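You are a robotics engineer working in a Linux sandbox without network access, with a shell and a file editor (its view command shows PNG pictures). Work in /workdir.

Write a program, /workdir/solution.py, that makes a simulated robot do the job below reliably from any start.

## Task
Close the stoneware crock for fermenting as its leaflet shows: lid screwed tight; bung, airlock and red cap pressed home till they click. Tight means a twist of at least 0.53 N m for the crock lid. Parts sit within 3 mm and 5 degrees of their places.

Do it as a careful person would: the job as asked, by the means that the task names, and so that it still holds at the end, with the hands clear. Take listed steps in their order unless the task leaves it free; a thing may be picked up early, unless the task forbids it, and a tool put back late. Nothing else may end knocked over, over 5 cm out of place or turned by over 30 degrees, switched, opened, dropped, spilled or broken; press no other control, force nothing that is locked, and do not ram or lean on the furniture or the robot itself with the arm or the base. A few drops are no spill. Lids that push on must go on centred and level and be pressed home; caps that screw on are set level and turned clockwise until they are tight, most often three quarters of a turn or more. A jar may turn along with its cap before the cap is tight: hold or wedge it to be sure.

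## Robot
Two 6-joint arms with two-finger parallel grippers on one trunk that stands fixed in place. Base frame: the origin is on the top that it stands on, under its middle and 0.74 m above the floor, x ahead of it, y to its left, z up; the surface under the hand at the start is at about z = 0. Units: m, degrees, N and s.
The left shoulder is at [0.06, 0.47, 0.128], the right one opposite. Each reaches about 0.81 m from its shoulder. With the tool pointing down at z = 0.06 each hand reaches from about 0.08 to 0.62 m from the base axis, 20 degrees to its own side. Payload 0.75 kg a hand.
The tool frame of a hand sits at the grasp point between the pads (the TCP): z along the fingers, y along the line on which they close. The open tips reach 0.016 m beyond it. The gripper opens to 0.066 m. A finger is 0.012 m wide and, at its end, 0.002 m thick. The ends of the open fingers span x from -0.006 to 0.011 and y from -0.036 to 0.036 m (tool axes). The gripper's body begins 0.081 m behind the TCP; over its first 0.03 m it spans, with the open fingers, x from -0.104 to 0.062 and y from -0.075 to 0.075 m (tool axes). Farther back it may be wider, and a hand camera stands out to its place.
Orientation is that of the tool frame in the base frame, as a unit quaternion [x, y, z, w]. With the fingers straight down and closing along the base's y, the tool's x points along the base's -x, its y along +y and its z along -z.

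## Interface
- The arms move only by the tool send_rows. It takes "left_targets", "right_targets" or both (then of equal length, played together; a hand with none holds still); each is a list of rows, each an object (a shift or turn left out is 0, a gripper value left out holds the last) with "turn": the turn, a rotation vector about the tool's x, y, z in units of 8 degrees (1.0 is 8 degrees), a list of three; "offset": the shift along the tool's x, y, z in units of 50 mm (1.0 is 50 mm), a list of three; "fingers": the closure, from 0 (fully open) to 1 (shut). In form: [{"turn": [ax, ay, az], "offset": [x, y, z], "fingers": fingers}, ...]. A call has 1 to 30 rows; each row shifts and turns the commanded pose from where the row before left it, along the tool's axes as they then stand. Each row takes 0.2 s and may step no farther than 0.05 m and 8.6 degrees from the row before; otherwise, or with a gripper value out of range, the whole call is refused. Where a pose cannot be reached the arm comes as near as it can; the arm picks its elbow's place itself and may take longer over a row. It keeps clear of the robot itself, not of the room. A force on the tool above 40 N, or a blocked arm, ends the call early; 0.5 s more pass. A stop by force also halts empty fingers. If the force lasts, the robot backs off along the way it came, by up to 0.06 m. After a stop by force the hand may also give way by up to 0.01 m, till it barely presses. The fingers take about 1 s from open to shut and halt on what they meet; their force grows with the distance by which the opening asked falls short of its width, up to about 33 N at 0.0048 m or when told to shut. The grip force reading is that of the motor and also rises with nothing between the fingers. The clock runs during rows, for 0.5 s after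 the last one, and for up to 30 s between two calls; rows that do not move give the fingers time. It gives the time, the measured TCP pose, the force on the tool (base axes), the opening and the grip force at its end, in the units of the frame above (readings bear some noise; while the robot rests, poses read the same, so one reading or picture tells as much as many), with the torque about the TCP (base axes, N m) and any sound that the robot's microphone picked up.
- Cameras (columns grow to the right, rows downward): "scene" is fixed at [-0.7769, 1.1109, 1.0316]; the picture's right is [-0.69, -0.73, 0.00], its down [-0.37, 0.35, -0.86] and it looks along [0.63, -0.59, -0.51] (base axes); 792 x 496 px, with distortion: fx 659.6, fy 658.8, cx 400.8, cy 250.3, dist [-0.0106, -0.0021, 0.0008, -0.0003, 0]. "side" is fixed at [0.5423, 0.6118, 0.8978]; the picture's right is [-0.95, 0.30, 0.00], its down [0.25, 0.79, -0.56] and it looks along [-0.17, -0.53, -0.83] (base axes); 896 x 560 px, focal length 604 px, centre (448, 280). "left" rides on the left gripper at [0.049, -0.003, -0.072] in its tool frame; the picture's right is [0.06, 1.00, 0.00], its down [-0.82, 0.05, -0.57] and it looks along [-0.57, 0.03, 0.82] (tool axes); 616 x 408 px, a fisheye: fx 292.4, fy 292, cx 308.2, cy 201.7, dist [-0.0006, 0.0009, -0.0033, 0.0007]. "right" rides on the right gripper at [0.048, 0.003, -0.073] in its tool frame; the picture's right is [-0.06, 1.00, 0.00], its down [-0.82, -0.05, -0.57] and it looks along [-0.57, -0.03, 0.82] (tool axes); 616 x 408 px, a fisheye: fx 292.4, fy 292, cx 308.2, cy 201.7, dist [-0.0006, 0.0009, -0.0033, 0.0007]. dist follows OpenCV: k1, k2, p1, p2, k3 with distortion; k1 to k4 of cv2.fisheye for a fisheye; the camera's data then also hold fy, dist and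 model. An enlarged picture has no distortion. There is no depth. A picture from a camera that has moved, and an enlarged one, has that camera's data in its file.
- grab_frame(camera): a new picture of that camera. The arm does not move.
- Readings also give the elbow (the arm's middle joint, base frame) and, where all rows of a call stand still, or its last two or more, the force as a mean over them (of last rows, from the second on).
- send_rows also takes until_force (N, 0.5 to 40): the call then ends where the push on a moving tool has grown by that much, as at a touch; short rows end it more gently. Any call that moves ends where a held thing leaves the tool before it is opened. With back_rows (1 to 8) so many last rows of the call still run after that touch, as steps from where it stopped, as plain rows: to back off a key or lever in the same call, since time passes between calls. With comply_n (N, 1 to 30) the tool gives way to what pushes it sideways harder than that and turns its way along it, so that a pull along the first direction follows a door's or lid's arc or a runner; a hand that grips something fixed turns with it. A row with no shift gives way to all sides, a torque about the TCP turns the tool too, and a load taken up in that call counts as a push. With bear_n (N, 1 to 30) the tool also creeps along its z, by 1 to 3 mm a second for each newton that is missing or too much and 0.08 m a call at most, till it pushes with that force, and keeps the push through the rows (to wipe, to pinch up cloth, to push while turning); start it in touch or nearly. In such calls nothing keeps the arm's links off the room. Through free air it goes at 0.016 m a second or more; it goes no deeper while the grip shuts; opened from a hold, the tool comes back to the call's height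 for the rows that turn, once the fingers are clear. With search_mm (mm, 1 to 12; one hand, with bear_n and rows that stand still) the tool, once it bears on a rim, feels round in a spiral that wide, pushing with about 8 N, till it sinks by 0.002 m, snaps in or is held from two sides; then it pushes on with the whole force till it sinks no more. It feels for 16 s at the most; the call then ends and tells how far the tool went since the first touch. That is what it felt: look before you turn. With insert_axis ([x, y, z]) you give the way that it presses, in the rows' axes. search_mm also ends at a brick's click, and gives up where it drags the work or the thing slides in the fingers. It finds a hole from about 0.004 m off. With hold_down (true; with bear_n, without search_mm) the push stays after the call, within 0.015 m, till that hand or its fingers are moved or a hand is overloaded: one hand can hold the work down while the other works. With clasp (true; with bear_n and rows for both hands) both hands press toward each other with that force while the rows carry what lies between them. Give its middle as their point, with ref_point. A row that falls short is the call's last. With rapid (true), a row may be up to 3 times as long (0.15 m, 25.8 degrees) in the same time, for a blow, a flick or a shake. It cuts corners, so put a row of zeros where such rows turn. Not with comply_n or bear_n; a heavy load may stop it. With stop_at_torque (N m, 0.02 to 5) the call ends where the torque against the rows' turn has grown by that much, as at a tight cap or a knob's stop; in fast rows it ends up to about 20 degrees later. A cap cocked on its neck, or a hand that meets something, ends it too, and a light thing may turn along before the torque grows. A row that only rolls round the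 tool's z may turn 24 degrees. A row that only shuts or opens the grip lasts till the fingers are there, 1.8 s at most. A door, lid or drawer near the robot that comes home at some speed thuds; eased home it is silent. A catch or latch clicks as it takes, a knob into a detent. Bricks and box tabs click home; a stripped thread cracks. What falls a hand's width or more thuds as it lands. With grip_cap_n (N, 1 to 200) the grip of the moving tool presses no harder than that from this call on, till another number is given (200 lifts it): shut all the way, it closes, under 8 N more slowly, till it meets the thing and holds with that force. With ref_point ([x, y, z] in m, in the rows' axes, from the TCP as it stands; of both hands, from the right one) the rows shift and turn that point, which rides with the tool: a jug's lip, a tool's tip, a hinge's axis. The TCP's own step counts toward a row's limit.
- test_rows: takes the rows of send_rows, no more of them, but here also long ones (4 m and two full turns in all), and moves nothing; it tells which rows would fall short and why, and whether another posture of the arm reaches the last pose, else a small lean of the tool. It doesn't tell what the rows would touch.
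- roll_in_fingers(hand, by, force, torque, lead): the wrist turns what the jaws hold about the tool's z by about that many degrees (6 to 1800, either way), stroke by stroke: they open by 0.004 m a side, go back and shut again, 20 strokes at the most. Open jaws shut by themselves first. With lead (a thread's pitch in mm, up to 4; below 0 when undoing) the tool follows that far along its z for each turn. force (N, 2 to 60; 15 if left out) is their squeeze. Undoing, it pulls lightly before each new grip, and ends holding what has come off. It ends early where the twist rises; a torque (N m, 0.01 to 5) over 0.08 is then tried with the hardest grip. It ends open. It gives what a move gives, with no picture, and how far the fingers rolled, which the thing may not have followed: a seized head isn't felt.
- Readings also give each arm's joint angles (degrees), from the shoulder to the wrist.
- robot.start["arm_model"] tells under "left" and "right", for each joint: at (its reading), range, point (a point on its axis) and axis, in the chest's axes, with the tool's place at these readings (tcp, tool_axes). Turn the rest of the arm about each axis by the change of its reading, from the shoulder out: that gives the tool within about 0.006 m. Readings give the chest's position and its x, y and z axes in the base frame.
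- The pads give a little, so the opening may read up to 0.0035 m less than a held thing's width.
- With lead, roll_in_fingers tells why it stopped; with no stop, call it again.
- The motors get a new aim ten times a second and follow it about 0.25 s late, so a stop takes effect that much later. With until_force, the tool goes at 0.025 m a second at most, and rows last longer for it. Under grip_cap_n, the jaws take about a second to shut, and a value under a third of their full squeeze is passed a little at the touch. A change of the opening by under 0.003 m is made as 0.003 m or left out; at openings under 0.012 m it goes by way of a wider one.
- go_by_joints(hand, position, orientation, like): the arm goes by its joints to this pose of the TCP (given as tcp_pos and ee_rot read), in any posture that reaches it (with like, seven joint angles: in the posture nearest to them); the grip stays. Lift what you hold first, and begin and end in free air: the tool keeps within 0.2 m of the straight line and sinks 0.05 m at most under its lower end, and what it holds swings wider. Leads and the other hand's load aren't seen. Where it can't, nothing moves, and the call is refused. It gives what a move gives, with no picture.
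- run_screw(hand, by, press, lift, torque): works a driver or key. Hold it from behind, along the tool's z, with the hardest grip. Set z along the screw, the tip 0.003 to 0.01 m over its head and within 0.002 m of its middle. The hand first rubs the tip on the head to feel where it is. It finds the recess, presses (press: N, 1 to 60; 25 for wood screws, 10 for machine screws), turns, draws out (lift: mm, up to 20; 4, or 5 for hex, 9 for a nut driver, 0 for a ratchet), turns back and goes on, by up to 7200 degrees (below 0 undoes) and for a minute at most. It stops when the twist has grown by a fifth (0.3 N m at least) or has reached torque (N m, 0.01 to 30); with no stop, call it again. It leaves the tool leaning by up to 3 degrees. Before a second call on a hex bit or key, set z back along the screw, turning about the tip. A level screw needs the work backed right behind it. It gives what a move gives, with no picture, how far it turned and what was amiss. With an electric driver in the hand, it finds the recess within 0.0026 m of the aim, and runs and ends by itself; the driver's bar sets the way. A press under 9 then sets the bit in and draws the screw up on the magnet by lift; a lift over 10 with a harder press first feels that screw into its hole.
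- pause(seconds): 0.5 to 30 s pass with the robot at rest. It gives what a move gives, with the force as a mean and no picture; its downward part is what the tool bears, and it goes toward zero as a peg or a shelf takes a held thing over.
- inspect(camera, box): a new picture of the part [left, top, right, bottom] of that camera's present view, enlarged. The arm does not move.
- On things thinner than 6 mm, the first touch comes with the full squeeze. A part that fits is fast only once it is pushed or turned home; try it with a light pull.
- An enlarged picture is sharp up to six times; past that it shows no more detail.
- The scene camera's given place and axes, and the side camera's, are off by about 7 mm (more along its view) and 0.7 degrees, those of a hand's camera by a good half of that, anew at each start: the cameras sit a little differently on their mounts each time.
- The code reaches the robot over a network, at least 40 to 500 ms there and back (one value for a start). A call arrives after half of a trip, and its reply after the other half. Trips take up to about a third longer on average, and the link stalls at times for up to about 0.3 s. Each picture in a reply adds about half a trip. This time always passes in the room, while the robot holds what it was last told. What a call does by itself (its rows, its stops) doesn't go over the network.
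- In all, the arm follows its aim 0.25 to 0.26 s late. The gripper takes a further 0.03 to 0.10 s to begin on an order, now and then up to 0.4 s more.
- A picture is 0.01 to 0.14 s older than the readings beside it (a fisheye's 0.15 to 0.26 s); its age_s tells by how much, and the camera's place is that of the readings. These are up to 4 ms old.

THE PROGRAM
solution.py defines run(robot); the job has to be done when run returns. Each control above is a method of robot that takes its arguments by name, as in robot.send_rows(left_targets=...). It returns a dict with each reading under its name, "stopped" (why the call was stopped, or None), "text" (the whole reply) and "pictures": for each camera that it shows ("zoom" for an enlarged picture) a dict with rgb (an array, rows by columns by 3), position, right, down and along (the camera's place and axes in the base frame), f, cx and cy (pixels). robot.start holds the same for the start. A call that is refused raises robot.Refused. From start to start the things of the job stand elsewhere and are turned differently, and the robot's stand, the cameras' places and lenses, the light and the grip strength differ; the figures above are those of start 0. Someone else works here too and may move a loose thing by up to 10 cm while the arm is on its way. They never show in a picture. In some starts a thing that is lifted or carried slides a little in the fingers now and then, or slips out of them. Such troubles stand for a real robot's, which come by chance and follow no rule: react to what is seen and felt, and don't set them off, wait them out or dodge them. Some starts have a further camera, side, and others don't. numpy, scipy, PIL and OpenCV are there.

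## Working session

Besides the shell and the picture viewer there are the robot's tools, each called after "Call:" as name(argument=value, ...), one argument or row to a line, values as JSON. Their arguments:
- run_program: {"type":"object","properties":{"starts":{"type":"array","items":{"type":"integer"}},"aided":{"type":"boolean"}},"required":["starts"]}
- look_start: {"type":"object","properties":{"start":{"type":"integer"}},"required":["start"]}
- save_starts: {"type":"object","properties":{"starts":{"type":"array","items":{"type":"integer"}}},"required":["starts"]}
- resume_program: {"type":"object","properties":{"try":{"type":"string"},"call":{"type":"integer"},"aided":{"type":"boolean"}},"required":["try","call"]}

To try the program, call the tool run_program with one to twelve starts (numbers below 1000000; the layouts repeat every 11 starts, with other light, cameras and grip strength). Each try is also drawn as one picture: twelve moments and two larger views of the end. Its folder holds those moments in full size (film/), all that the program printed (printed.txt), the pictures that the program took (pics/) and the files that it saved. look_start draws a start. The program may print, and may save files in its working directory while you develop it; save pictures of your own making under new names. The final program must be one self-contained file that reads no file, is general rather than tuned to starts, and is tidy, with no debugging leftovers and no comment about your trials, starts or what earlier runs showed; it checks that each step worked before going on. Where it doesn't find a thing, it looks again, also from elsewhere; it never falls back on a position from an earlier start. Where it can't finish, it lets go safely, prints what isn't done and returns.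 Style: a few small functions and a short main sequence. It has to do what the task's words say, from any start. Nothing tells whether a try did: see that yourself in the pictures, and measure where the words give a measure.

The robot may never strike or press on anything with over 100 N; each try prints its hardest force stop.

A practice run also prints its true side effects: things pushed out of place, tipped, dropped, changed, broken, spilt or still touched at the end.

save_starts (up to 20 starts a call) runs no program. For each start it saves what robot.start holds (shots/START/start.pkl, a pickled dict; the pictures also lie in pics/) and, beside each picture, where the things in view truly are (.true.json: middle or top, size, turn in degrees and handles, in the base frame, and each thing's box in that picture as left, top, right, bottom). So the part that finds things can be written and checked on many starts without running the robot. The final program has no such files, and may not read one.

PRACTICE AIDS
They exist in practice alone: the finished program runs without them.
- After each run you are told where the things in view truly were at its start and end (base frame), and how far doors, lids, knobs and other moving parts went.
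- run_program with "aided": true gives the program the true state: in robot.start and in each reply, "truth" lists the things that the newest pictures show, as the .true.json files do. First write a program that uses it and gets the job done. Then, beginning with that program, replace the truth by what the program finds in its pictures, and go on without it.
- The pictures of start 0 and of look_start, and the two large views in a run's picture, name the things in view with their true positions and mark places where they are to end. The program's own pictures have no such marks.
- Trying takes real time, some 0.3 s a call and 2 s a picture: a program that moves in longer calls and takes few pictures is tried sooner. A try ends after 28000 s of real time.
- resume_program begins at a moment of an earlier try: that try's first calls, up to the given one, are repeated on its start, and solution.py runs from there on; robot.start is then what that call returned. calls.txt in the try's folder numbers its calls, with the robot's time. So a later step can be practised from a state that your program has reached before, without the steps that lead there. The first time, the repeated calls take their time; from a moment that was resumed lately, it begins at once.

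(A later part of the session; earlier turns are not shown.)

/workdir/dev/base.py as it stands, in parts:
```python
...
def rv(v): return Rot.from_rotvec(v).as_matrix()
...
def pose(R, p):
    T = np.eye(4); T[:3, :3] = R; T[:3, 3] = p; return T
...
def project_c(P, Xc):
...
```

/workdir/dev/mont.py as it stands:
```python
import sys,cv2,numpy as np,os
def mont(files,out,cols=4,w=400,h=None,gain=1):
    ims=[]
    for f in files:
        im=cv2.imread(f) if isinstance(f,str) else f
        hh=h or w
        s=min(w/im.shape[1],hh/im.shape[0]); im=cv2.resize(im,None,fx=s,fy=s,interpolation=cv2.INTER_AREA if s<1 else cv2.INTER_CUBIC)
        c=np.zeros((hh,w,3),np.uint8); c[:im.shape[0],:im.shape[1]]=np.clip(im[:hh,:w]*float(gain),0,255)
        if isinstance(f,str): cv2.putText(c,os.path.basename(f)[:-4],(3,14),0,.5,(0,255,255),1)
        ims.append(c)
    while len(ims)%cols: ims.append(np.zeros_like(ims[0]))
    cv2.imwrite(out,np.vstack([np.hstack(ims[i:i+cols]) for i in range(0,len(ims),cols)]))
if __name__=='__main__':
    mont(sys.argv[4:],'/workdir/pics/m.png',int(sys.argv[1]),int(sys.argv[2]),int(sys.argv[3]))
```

View /workdir/pics/m.png

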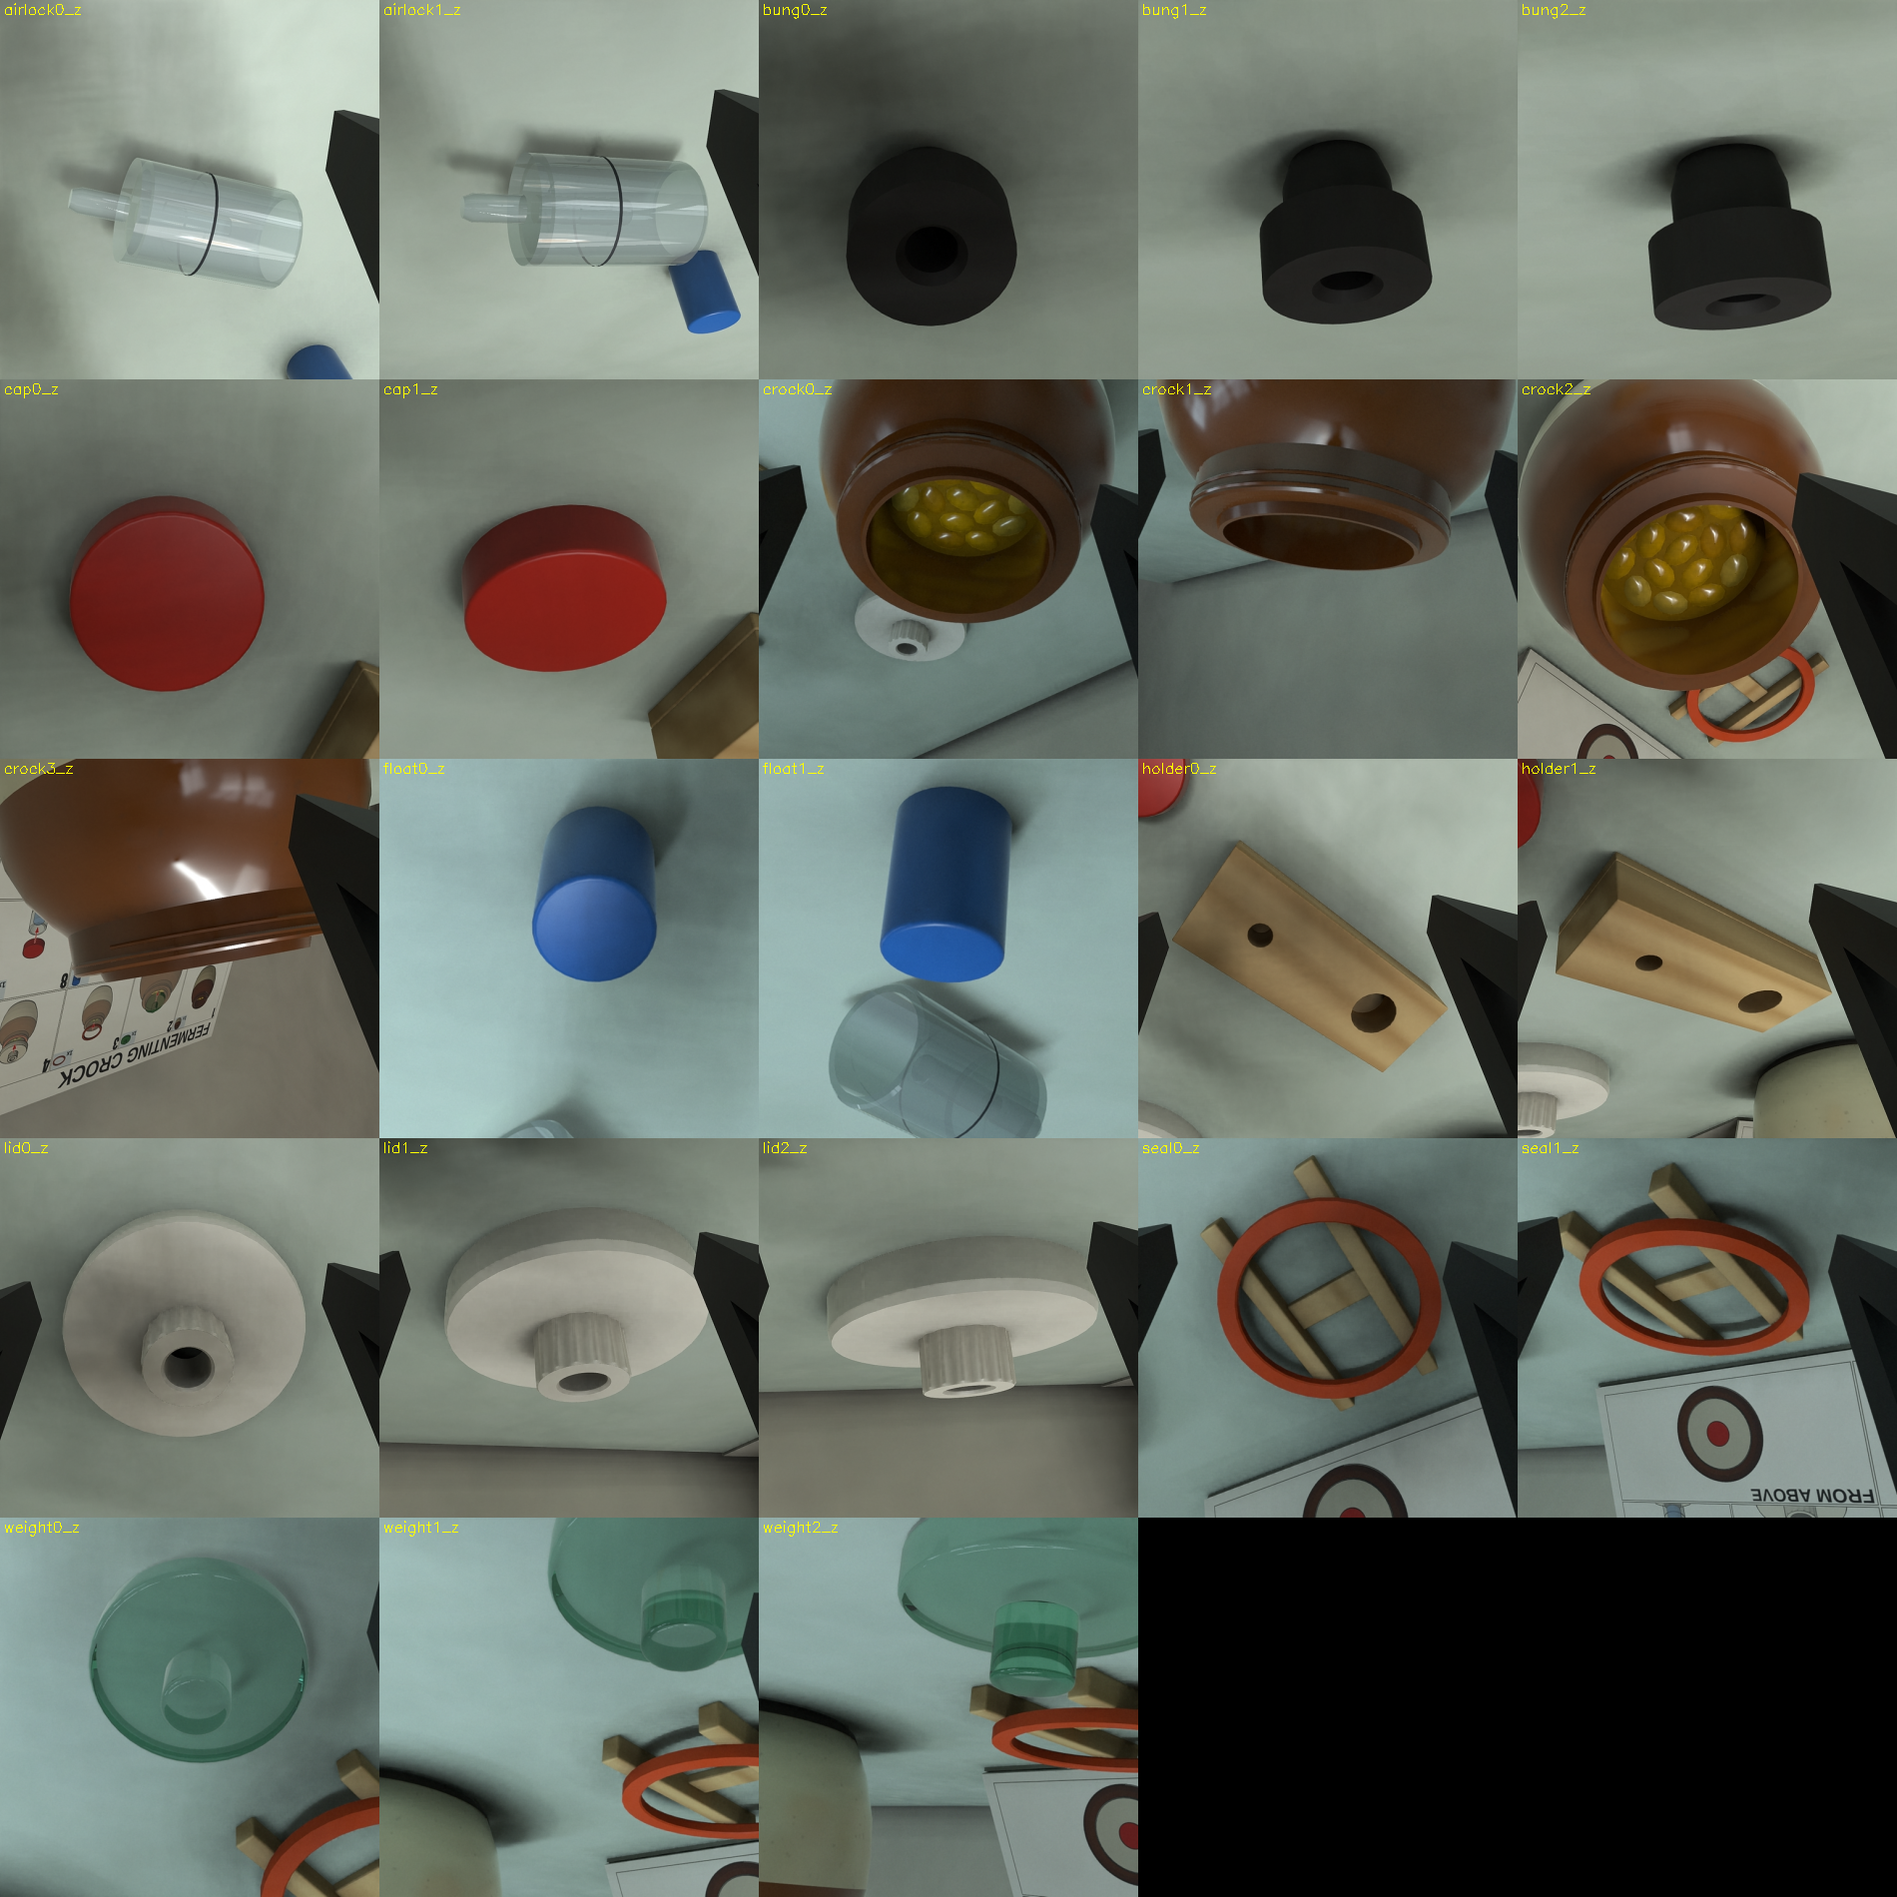

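```bash
cd /workdir/runs/005_start0; python3 - <<'E'
import cv2,sys,numpy as np
sys.path.insert(0,'/workdir/dev')
from mont import mont
def L(n,g=1.8,box=None):
    im=cv2.imread(n+'.png')[::-1,::-1]
    if box: im=im[box[1]:box[3],box[0]:box[2]]
    return (255*np.clip(im/255*g,0,1)**.7).astype(np.uint8)
mont([L('crock3_z',box=(0,150,616,450)),L('crock1_z',box=(0,250,616,550)),L('airlock1_z',1.1,(30,150,530,450)),L('bung2_z',3,(60,60,480,420))],'/workdir/pics/m.png',2,950,500)
E
```

```text
(no output)
```

View /workdir/pics/m.png

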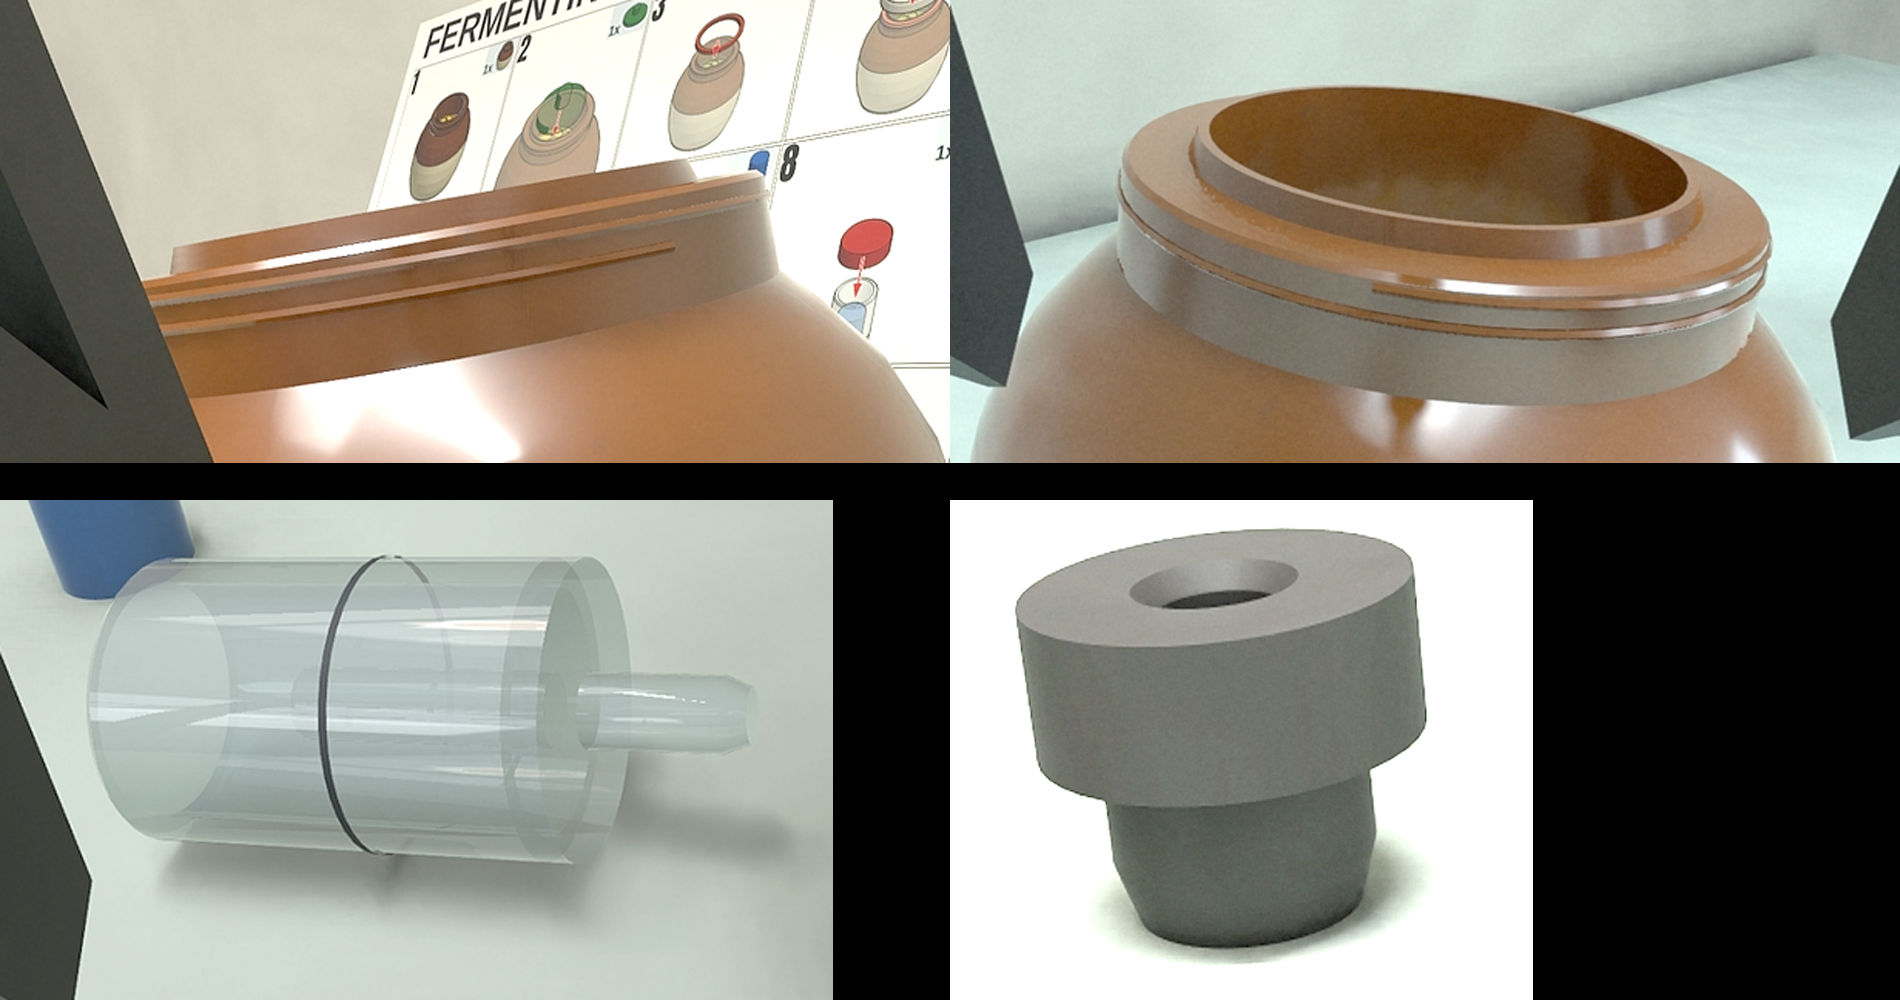

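```bash
cd /workdir; cat > dev/fit0.py <<'E'
import sys; sys.path.insert(0,'/workdir/dev')
from base import *
from scipy.optimize import least_squares
from scipy import ndimage as ndi
def frame(p, axis):
    z = axis / np.linalg.norm(axis); x = np.cross([0.31, .95, .02] if abs(z[1]) < .8 else [1, 0, 0], z); x /= np.linalg.norm(x)
    return pose(np.c_[x, np.cross(z, x), z], p)
def hidden(prof, X, eye):
    d = eye - X; hit = np.zeros(len(X), bool)
    for (r0, z0), (r1, z1) in zip(prof[:-1], prof[1:]):
        if abs(z1 - z0) < 1e-6:
            t = (z0 - X[:, 2]) / (d[:, 2] + 1e-12); r = np.hypot(*(X[:, :2] + t[:, None] * d[:, :2]).T)
            hit |= (t > 0) & (t < 1) & ((r - r0) * (r - r1) <= 0); continue
        k = (r1 - r0) / (z1 - z0); u = r0 + k * (X[:, 2] - z0); v = k * d[:, 2]
        a = (d[:, :2]**2).sum(1) - v * v + 1e-15; b = (X[:, :2] * d[:, :2]).sum(1) - u * v; c = (X[:, :2]**2).sum(1) - u * u
        D = b * b - a * c; s = np.sqrt(np.maximum(D, 0))
        for t in ((-b - s) / a, (-b + s) / a):
            z = X[:, 2] + t * d[:, 2]
            hit |= (D > 0) & (t > 0) & (t < 1) & ((z - z0) * (z - z1) <= 0)
    return hit
def outline(prof, creases, eye, counts, clear=False, spec=None):
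    """returns points, tangents, visibility, ids; counts fixed so that it is differentiable"""
    prof=np.asarray(prof,float)
    seg = np.diff(prof, axis=0); nrm = np.c_[seg[:, 1], -seg[:, 0]]; nrm /= np.linalg.norm(nrm, axis=1)[:, None]+1e-12
    rho, az = np.hypot(*eye[:2]), np.arctan2(eye[1], eye[0])
    X, T, O, I, OK = [], [], [], [], []
    def add(r, z, a, t, n, i, ok=True):
        c, s = np.cos(a), np.sin(a); o = np.ones_like(c)
        X.append(np.c_[r * c, r * s, z * o]); O.append(np.c_[n[0] * c, n[0] * s, n[1] * o]); T.append(t); I.append(o * i); OK.append(o*ok>0)
    for i in creases:
        a = az + np.linspace(0, 2 * np.pi, counts[0][i], endpoint=False)
        add(*prof[i], a, np.c_[-np.sin(a), np.cos(a), 0 * a], nrm[i - 1] + nrm[i % len(nrm)], i)
    for i, (dr, dz) in enumerate(seg):
        if counts[1][i]==0: continue
        c = (prof[i, 0] + dr * (eye[2] - prof[i, 1]) / (dz+1e-12)) / rho
        u = (np.arange(counts[1][i]) + .5) / counts[1][i]
        for sg in (1, -1):
            a = az + sg * np.arccos(np.clip(c,-1,1)) + 0 * u
            add(prof[i, 0] + u * dr, prof[i, 1] + u * dz, a, np.c_[dr * np.cos(a), dr * np.sin(a), dz + 0 * u]/np.hypot(dr,dz), nrm[i], 100+i, abs(c)<1)
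    X, T, O, I, OK = map(np.concatenate, (X, T, O, I, OK))
    return X, T, O, I, OK
def mkcounts(prof, step):
    prof=np.asarray(prof,float); seg=np.diff(prof,axis=0)
    return [np.maximum(12,(2*np.pi*prof[:,0]/step).astype(int)), np.where(seg[:,1]>1e-4,np.maximum(1,(np.hypot(*seg.T)/step)).astype(int),0)]
def camT(P): 
    R=np.array([P['right'],P['down'],P['along']]).T
    return pose(Rot.from_matrix(R).as_matrix(),P['position'])
def prep(rgb): return cv2.GaussianBlur(np.sqrt(rgb.astype(np.float32)+2),(0,0),.8)
def search(img, uv, n, w):
    s = np.arange(-w - 1, w + 1.01, .5)
    t = n[:, ::-1] * [1, -1]
    acc=0
    for k in (-1.5,0,1.5):
        g = (uv + k*t)[:, None] + s[None, :, None] * n[:, None]
        acc = acc+cv2.remap(img, g[..., 0].astype(np.float32), g[..., 1].astype(np.float32), cv2.INTER_LINEAR, borderMode=cv2.BORDER_REPLICATE)/3
    G = np.linalg.norm(acc[:, 2:] - acc[:, :-2], axis=2); s = s[1:-1]
    pk=np.zeros_like(G); pk[:,1:-1]=np.where((G[:,1:-1]>=G[:,2:])&(G[:,1:-1]>=G[:,:-2]),G[:,1:-1],0)
    j = np.clip((np.sqrt(pk) * np.exp(-.5 * (s / w)**2*2)).argmax(1),1,len(s)-2); i = np.arange(len(G))
    a, b, c = G[i, j - 1], G[i, j], G[i, j + 1]
    return s[j] + .5*np.clip(.5 * (a - c) / (a - 2 * b + c - 1e-9), -1, 1), pk[i,j]
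def proj_model(P, M, prof, creases, counts, clear=False, vis=True):
    eye = -M[:3, :3].T @ M[:3, 3]
    X, T, O, I, OK = outline(prof, creases, eye, counts)
    f = lambda X: project_c(P, X @ M[:3, :3].T + M[:3, 3])
    uv = f(X)
    if not vis: return uv
    t = f(X + 1e-4 * T) - uv; n = t[:, ::-1] * [1, -1] / (np.linalg.norm(t, axis=1)[:, None]+1e-12)
    if not clear: OK &= ~hidden(np.asarray(prof), X + 2e-4 * O, eye)
    H, W = P['rgb'].shape[:2]
    OK &= (uv[:, 0] > 3) & (uv[:, 0] < W - 4) & (uv[:, 1] > 3) & (uv[:, 1] < H - 4)
    return uv, n, OK, I
def bump(M, x): return pose(M[:3, :3] @ rv([x[3], x[4], 0]), M[:3, 3] + x[:3])
def coarse(P, M, prof, creases, counts, clear, W=50):
    img=P['img']; gx=cv2.Sobel(img,cv2.CV_32F,1,0)/8; gy=cv2.Sobel(img,cv2.CV_32F,0,1)/8
    best=(-1,M)
    H,Wd=img.shape[:2]
    ang=np.arange(8)*np.pi/8
    D=np.stack([cv2.GaussianBlur(np.minimum(np.linalg.norm(gx*np.cos(a)+gy*np.sin(a),axis=2),.3),(0,0),1.5) for a in ang])
    D=D-.7*np.roll(D,4,0)
    D=np.pad(D,((0,0),(W,W),(W,W)))
    for sc in np.arange(.9,1.11,.015):
        M2=M.copy(); M2[:3,3]*=sc
        uv,n,ok,I=proj_model(P,M2,prof,creases,counts,clear); uv=np.round(uv[ok]).astype(int); k=np.round(np.arctan2(n[ok,1],n[ok,0])/(np.pi/8)).astype(int)%8
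        S=sum(D[kk,v:v+2*W+1,u:u+2*W+1] for (u,v),kk in zip(uv,k))/len(k)
        dv,du=np.unravel_index(S.argmax(),S.shape)
        if S.max()>best[0]:
            a=M2[:3,3]/np.linalg.norm(M2[:3,3]); b=M2[:3,3]+np.array([du-W,dv-W,0])/P['f']*M2[2,3]; b/=np.linalg.norm(b)
            best=(S.max(),pose(rv(np.cross(a,b)),0)@M2)
    return best[1]
def draw(P,M,prof,creases,counts,clear=False,im=None):
    if im is None: im=(255*np.clip(P['rgb'][:,:,::-1]/255*1.3,0,1)**.7).astype(np.uint8).copy()
    uv,n,ok,I=proj_model(P,M,prof,creases,counts,clear)
    for p in uv[ok]: cv2.circle(im,tuple(np.round(p*16).astype(int)),14,(255,0,255),-1,cv2.LINE_AA,4)
    return im
def load(run):
    log=pickle.load(open(run+'/log.pkl','rb')); V={}; last=dict(log[0][2])
    for name,kw,r in log:
        last.update(r)
        if 'tag' in r:
            k='z' if name=='inspect' else 'f'; P=dict(list(r['pictures'].values())[0]); P['rgb']=cv2.imread(f"{run}/{r['tag']}_{k}.png")[:,:,::-1]; P['img']=prep(P['rgb'])
            P['truth']={t['name']:t for t in r.get('truth',[])}; P['state']=dict(last); P['hand']=kw['camera']
            V[r['tag']+k]=P
    return V
E
cat > dev/geo.py <<'E'
from fit0 import *
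from mont import mont
V=load('/workdir/runs/005_start0')
G={
'bung':('rubber bung',dict(a=7.8,b=9.7,c=7,d=14,R=14.5,H=26,e=6.2,f=4.5,g=24),'R',lambda a,b,c,d,R,H,e,f,g:[(0,0),(a,0),(b,c),(b,d),(R,d),(R,H),(e,H),(f,g),(f,1),(0,1)],[1,4,5,6,7]),
'cap':('airlock cap',dict(R=21,H=12,c=.7),'R',lambda R,H,c:[(0,0),(R,0),(R,H-c),(R-c,H),(0,H)],[1,2]),
'float':('airlock float',dict(R=11.5,H=30,c=.7),'H',lambda R,H,c:[(0,0),(R,0),(R,H-c),(R-c,H),(0,H)],[1,2]),
'lid':('crock lid',dict(R=59.5,a=19,b=57,c=22,k=19.5,H=44,e=12,f=10,g=42),'R',lambda R,a,b,c,k,H,e,f,g:[(0,0),(R,0),(R,a),(b,c),(k,c),(k,H),(e,H),(f,g),(f,1),(0,1)],[1,2,3,5,6,7]),
'seal':('rubber seal',dict(R=53,r=44,H=6),'R',lambda R,r,H:[(r,0),(R,0),(R,H),(r,H),(r,0)],[0,1,2,3]),
'weight':('glass weight',dict(R=37,a=12,b=36,c=14,k=11,H=34),'R',lambda R,a,b,c,k,H:[(0,0),(R,0),(R,a),(b,c),(k,c),(k,H),(0,H)],[1,2,5]),
'crock':('stoneware crock',dict(n=54,a=141,b=155,c=53,d=157,e=43,f=42.5,r=40,s1=64,s2=72,s3=77.5),'n',lambda n,a,b,c,d,e,f,r,s1,s2,s3:[(0,0),(55,0),(80,80),(s3,100),(s2,117),(s1,130),(n,a),(n,b),(c,d),(e,d),(f,162),(r,162),(r,100),(0,100)],[6,8,9,10,11]),
'airlock':('airlock',dict(a=3.3,b=4.5,c=3,d=20,R=17.5,H=74,m=46),'H',lambda a,b,c,d,R,H,m:[(0,0),(a,0),(b,c),(b,d),(R,d),(R,m),(R,H),(0,H)],[1,4,5,6]),
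}
ims=[]
for key in sys.argv[1:]:
    name,par,fixed,fn,cre=G[key]; free=[k for k in par if k!=fixed]
    mk=lambda x:np.array(fn(**{**par,**dict(zip(free,x))}),float)/1000
    x=np.array([par[k] for k in free],float); prof=mk(x); counts=mkcounts(prof,min(prof[:,0].max()/18,.002))
    views=[V[k] for k in V if k.startswith(key) and k.endswith('z')]; Ms=[]
    for P in views:
        t=P['truth'][name]; ax=np.array([0,0,1.])
        if key=='airlock': a=np.radians(t['yaw']); ax=np.array([np.sin(a),-np.cos(a),0]) 
        if key=='airlock': ax=np.array([np.cos(a-np.pi/2),np.sin(a-np.pi/2),0])*1; print(ax)
        M=np.linalg.inv(camT(P))@frame(np.array(t['centre'])-ax*t['size'][2]/2,ax)
        Ms.append(coarse(P,M,prof,cre,counts,False,110))
    for it,w in enumerate([10,10,8,8,6,6,5,4,4,3,3,2.5,2,2]):
        obs=[]
        for P,M in zip(views,Ms):
            uv,n,ok,I=proj_model(P,M,mk(x),cre,counts); s,g=search(P['img'],uv,n,w); obs.append((uv+s[:,None]*n,n,ok*np.minimum(g/.15,1)*(g>.03)))
        def res(y):
            pr=mk(x+y[:len(x)]); out=[y[:len(x)]*(30 if it<3 else .5)]
            for i,(P,M,(tg,n,wt)) in enumerate(zip(views,Ms,obs)):
                out.append(((proj_model(P,bump(M,y[len(x)+5*i:][:5]*[.001,.001,.001,.02,.02]),pr,cre,counts,vis=False)-tg)*n).sum(1)*wt)
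            return np.concatenate(out)
        r=least_squares(res,np.zeros(len(x)+5*len(views)),loss='cauchy',f_scale=w/4,max_nfev=8,diff_step=1e-3)
        y=r.x; Ms=[bump(M,y[len(x)+5*i:][:5]*[.001,.001,.001,.02,.02]) for i,M in enumerate(Ms)]; x=x+y[:len(x)]
    print(key,dict(zip(free,np.round(x,2).tolist())),'med',np.median(abs(r.fun[r.fun!=0])))
    for P,M in zip(views,Ms):
        W=camT(P)@M; t=P['truth'][name]; print('   ',P['hand'],np.round((W[:3,3]+W[:3,2]*t['size'][2]/2-t['centre'])*1000,1),np.round(np.degrees(W[:2,2]),1))
        ims.append(draw(P,M,mk(x),cre,counts)[::-1,::-1])
mont(ims,'/workdir/pics/m.png',4,480,480)
E
cd dev; time python3 geo.py bung lid crock airlock
```

```text
bung {'a': 8.52, 'b': 9.96, 'c': 4.86, 'd': 13.5, 'H': 25.14, 'e': 6.15, 'f': 4.59, 'g': 23.19} med 0.1005464499692634
    right [-0.2 -4.2 11.4] [-1.8  1.9]
    right [-6.5  0.9 11. ] [-1.8  2.4]
    right [-9.3  2.4 11.1] [-1.8  2.7]
lid {'a': 21.1, 'b': 59.49, 'c': 21.1, 'k': 20.28, 'H': 45.35, 'e': 11.98, 'f': 10.61, 'g': 43.85} med 0.1569650056828913
    right [ 3.3 -0.9  3.1] [-3.9  0.6]
    right [-0.6  5.1  5.4] [-2.5  1.7]
    right [-3.5  6.3  6.5] [-2.4  1.7]
crock {'a': 142.27, 'b': 149.77, 'c': 54.33, 'd': 157.32, 'e': 42.12, 'f': 41.01, 'r': 41.01, 's1': 65.77, 's2': 73.2, 's3': 77.95} med 0.41791344737194935
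    left [ -0.7   9.4 -10.5] [-1.2 -2.1]
    left [  2.6  -6.  -17.9] [ 1.1 -3.6]
    right [7.4 5.7 5.4] [-2.4 -1.3]
    right [-9.7  7.9 -2.9] [-0.5 -0.3]
[0.57357644 0.81915204 0.        ]
[0.57357644 0.81915204 0.        ]
airlock {'a': 3.99, 'b': 5.53, 'c': 3.54, 'd': 20.36, 'R': 17.44, 'm': 46.48} med 0.42631541098551
    right [-17.5  27.5  -6.6] [32.5 47. ]
    right [-11.8 -16.5  -6.1] [27.  50.2]
real	0m26.752s
user	0m45.523s
sys	0m0.559s
```

View /workdir/pics/m.png

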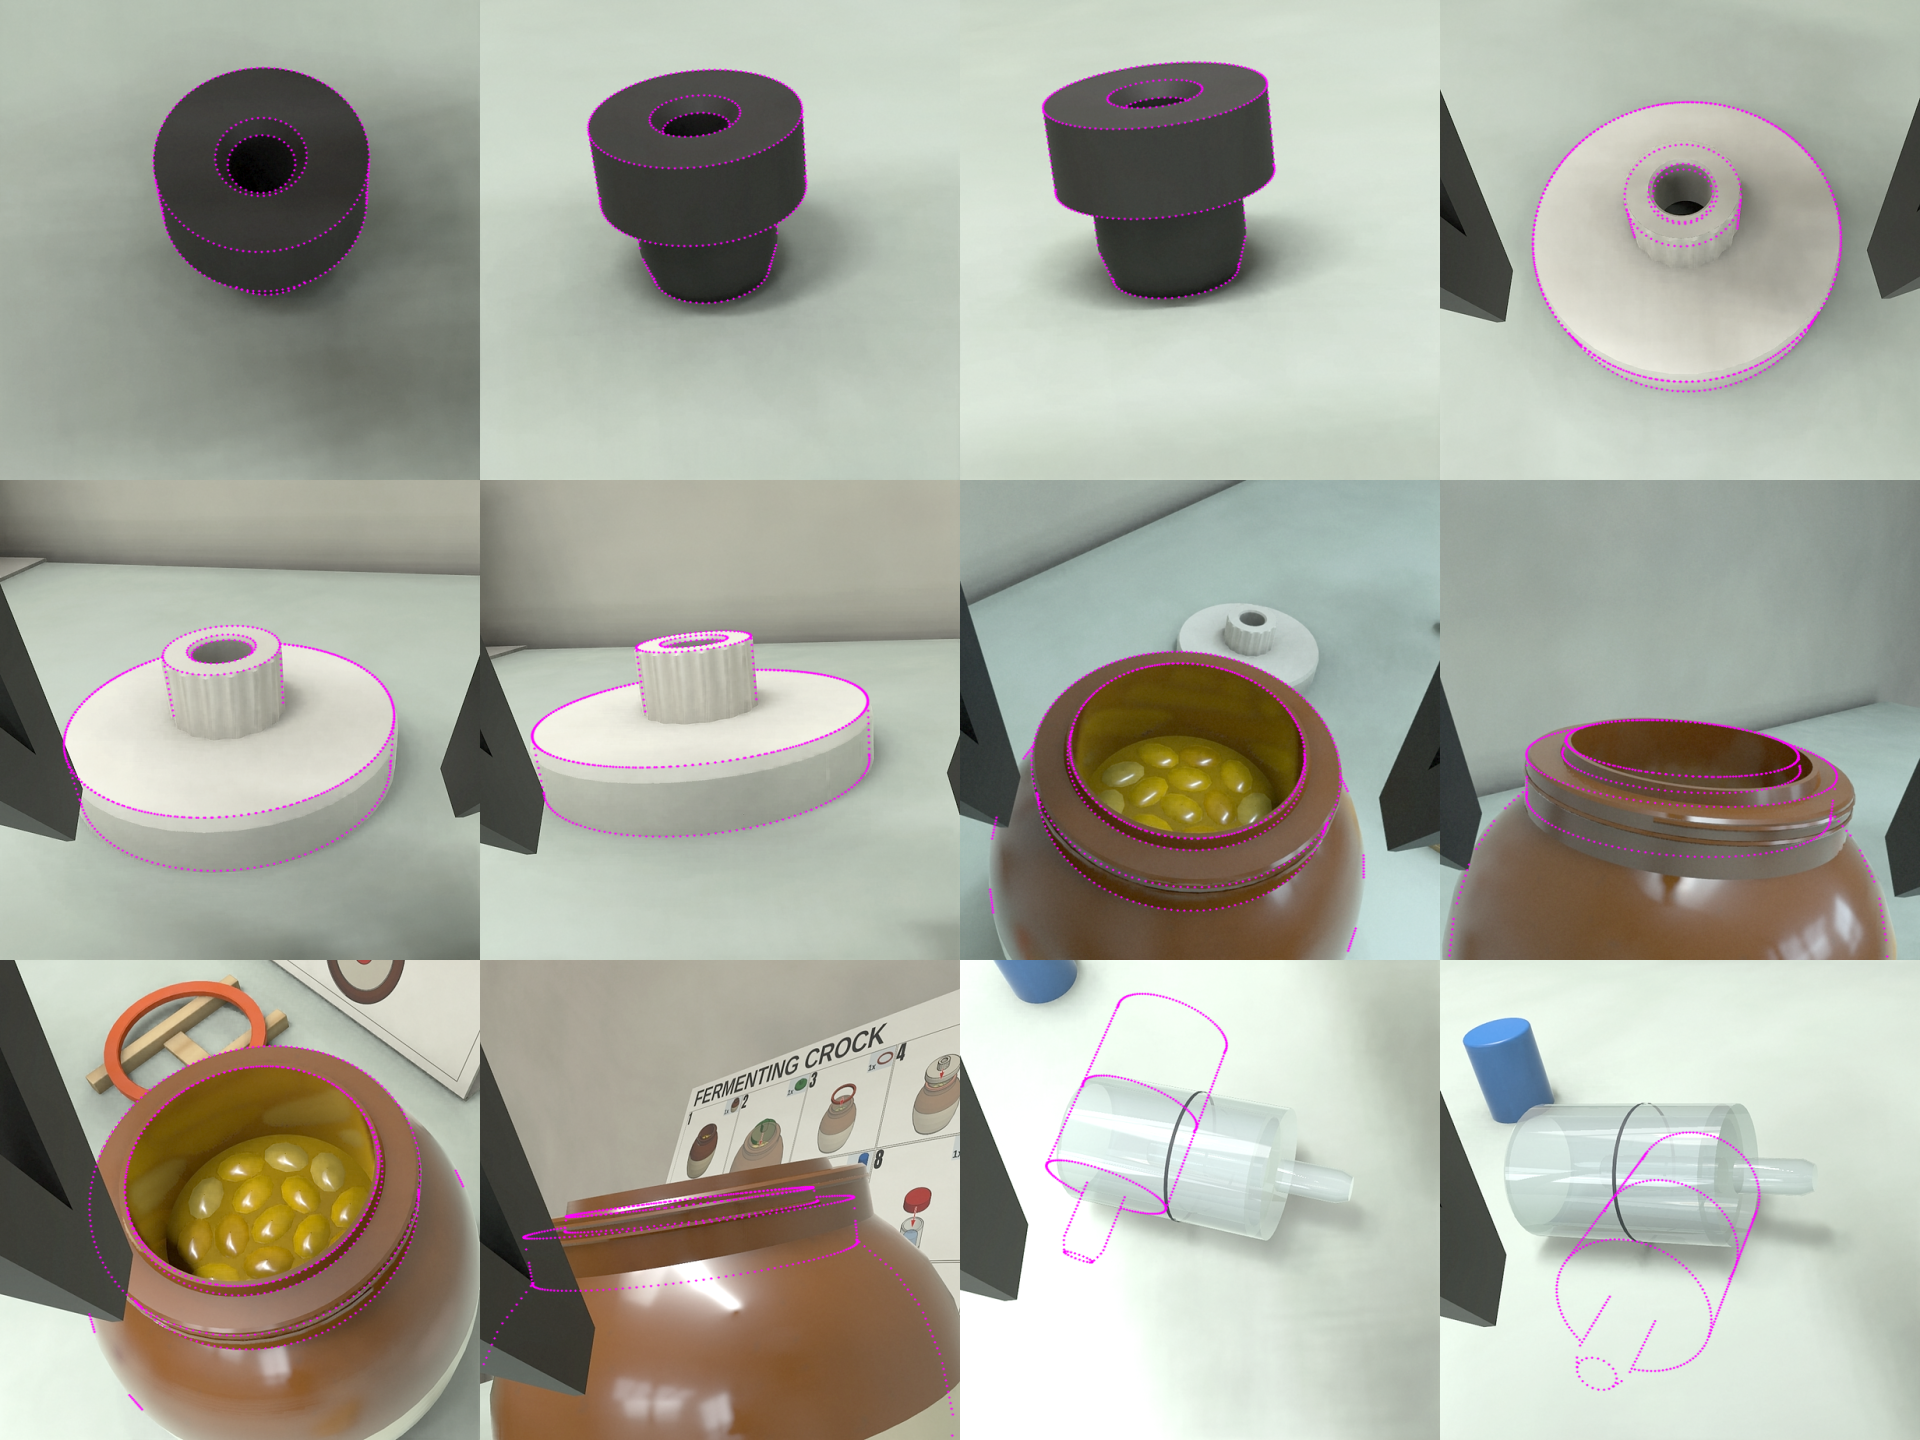

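```bash
cd /workdir/dev; python3 - <<'E'
import re
s=open('geo.py').read()
s=s.replace("ax=np.array([np.cos(a-np.pi/2),np.sin(a-np.pi/2),0])*1; print(ax)","ax=np.array([np.cos(a),np.sin(a),0])*SG")
s=s.replace("dict(R=59.5,a=19,b=57,c=22,k=19.5,H=44,e=12,f=10,g=42)","dict(R=59.5,a=17.5,b=57.5,c=20.5,k=19.7,H=44,e=11.6,f=10.2,g=42.5)")
s=s.replace("dict(n=54,a=141,b=155,c=53,d=157,e=43,f=42.5,r=40,s1=64,s2=72,s3=77.5)","dict(n=54,a=141.5,b=156,c=53,d=157.5,e=42.7,f=42.2,r=40,s1=66,s2=74,s3=79)")
s=s.replace("ims=[]\n","ims=[];SG=-1\n")
s=s.replace("        Ms.append(coarse(","""        if 1:
            w=np.radians({'right':[-1.8,-2.2,0],'left':[2.5,-.3,0]}[P['hand']])
            if key=='crock' and P['hand']=='right': w=np.radians([-1,-1.5,0])
            M=np.linalg.inv(camT(P))@frame(np.array(t['centre'])-ax*t['size'][2]/2,rv(w)@ax)
            if key=='crock': M=np.linalg.inv(camT(P))@frame(np.array(t['centre'])+[0,0,.08]-rv(w)@ax*.161,rv(w)@ax)
        Ms.append(coarse(""")
s=s.replace("(30 if it<3 else .5)","(30 if it<9 else .5)").replace("[10,10,8,8,6,6,5,4,4,3,3,2.5,2,2]","[12,10,10,8,8,6,6,5,4,3,3,2.5,2.5,2,2,2]")
s=s.replace("and k.endswith('z')]","and k.endswith('z') and k not in('crock3z',)]")
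open('geo.py','w').write(s)
E
time python3 geo.py lid crock airlock cap float seal
```

```text
lid {'a': 15.75, 'b': 57.99, 'c': 19.68, 'k': 19.62, 'H': 43.32, 'e': 11.73, 'f': 10.42, 'g': 41.84} med 0.14523498355163378
    right [ 3.1 -0.9  8.1] [-2.4  1.4]
    right [-4.5  3.1  9.2] [-2.5  1.8]
    right [-8.3  3.7  9.2] [-2.4  1.7]
crock {'a': 143.47, 'b': 156.44, 'c': 54.11, 'd': 157.19, 'e': 41.74, 'f': 40.68, 'r': 40.68, 's1': 65.32, 's2': 72.85, 's3': 77.49} med 0.366553695940619
    left [-1.2 10.3 -9.4] [-1.5 -2.2]
    left [  0.6  -1.1 -15.9] [ 0.8 -4.5]
    right [7.4 5.2 6.5] [-2.7 -1.4]
airlock {'a': 4.16, 'b': 4.53, 'c': 3.35, 'd': 20.59, 'R': 18.04, 'm': 47.18} med 0.2743335059211547
    right [-14.9  23.2  -7.8] [ 48.1 -30.9]
    right [-16.8  20.   -0.6] [ 49.6 -28.6]
cap {'H': 12.39, 'c': 0.19} med 0.3414919600320948
    right [ 6.1 -2.9  2.5] [-0.1  2.8]
    right [ 1.2 -1.2  4.5] [-1.9  2.1]
float {'R': 11.34, 'c': 0.7} med 0.2378603051128627
    left [ 2.1 10.1 -6.2] [-1.2 -2.6]
    left [ -1.9   3.9 -11.5] [-2.1 -2.4]
seal {'r': 43.97, 'H': 5.35} med 0.3454629151950788
    left [-6.7  4.1 -4.4] [ 0.5 -2.5]
    left [ -5.8  -4.6 -15.5] [ 2.  -5.4]
real	0m23.810s
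user	0m39.914s
sys	0m0.475s
```

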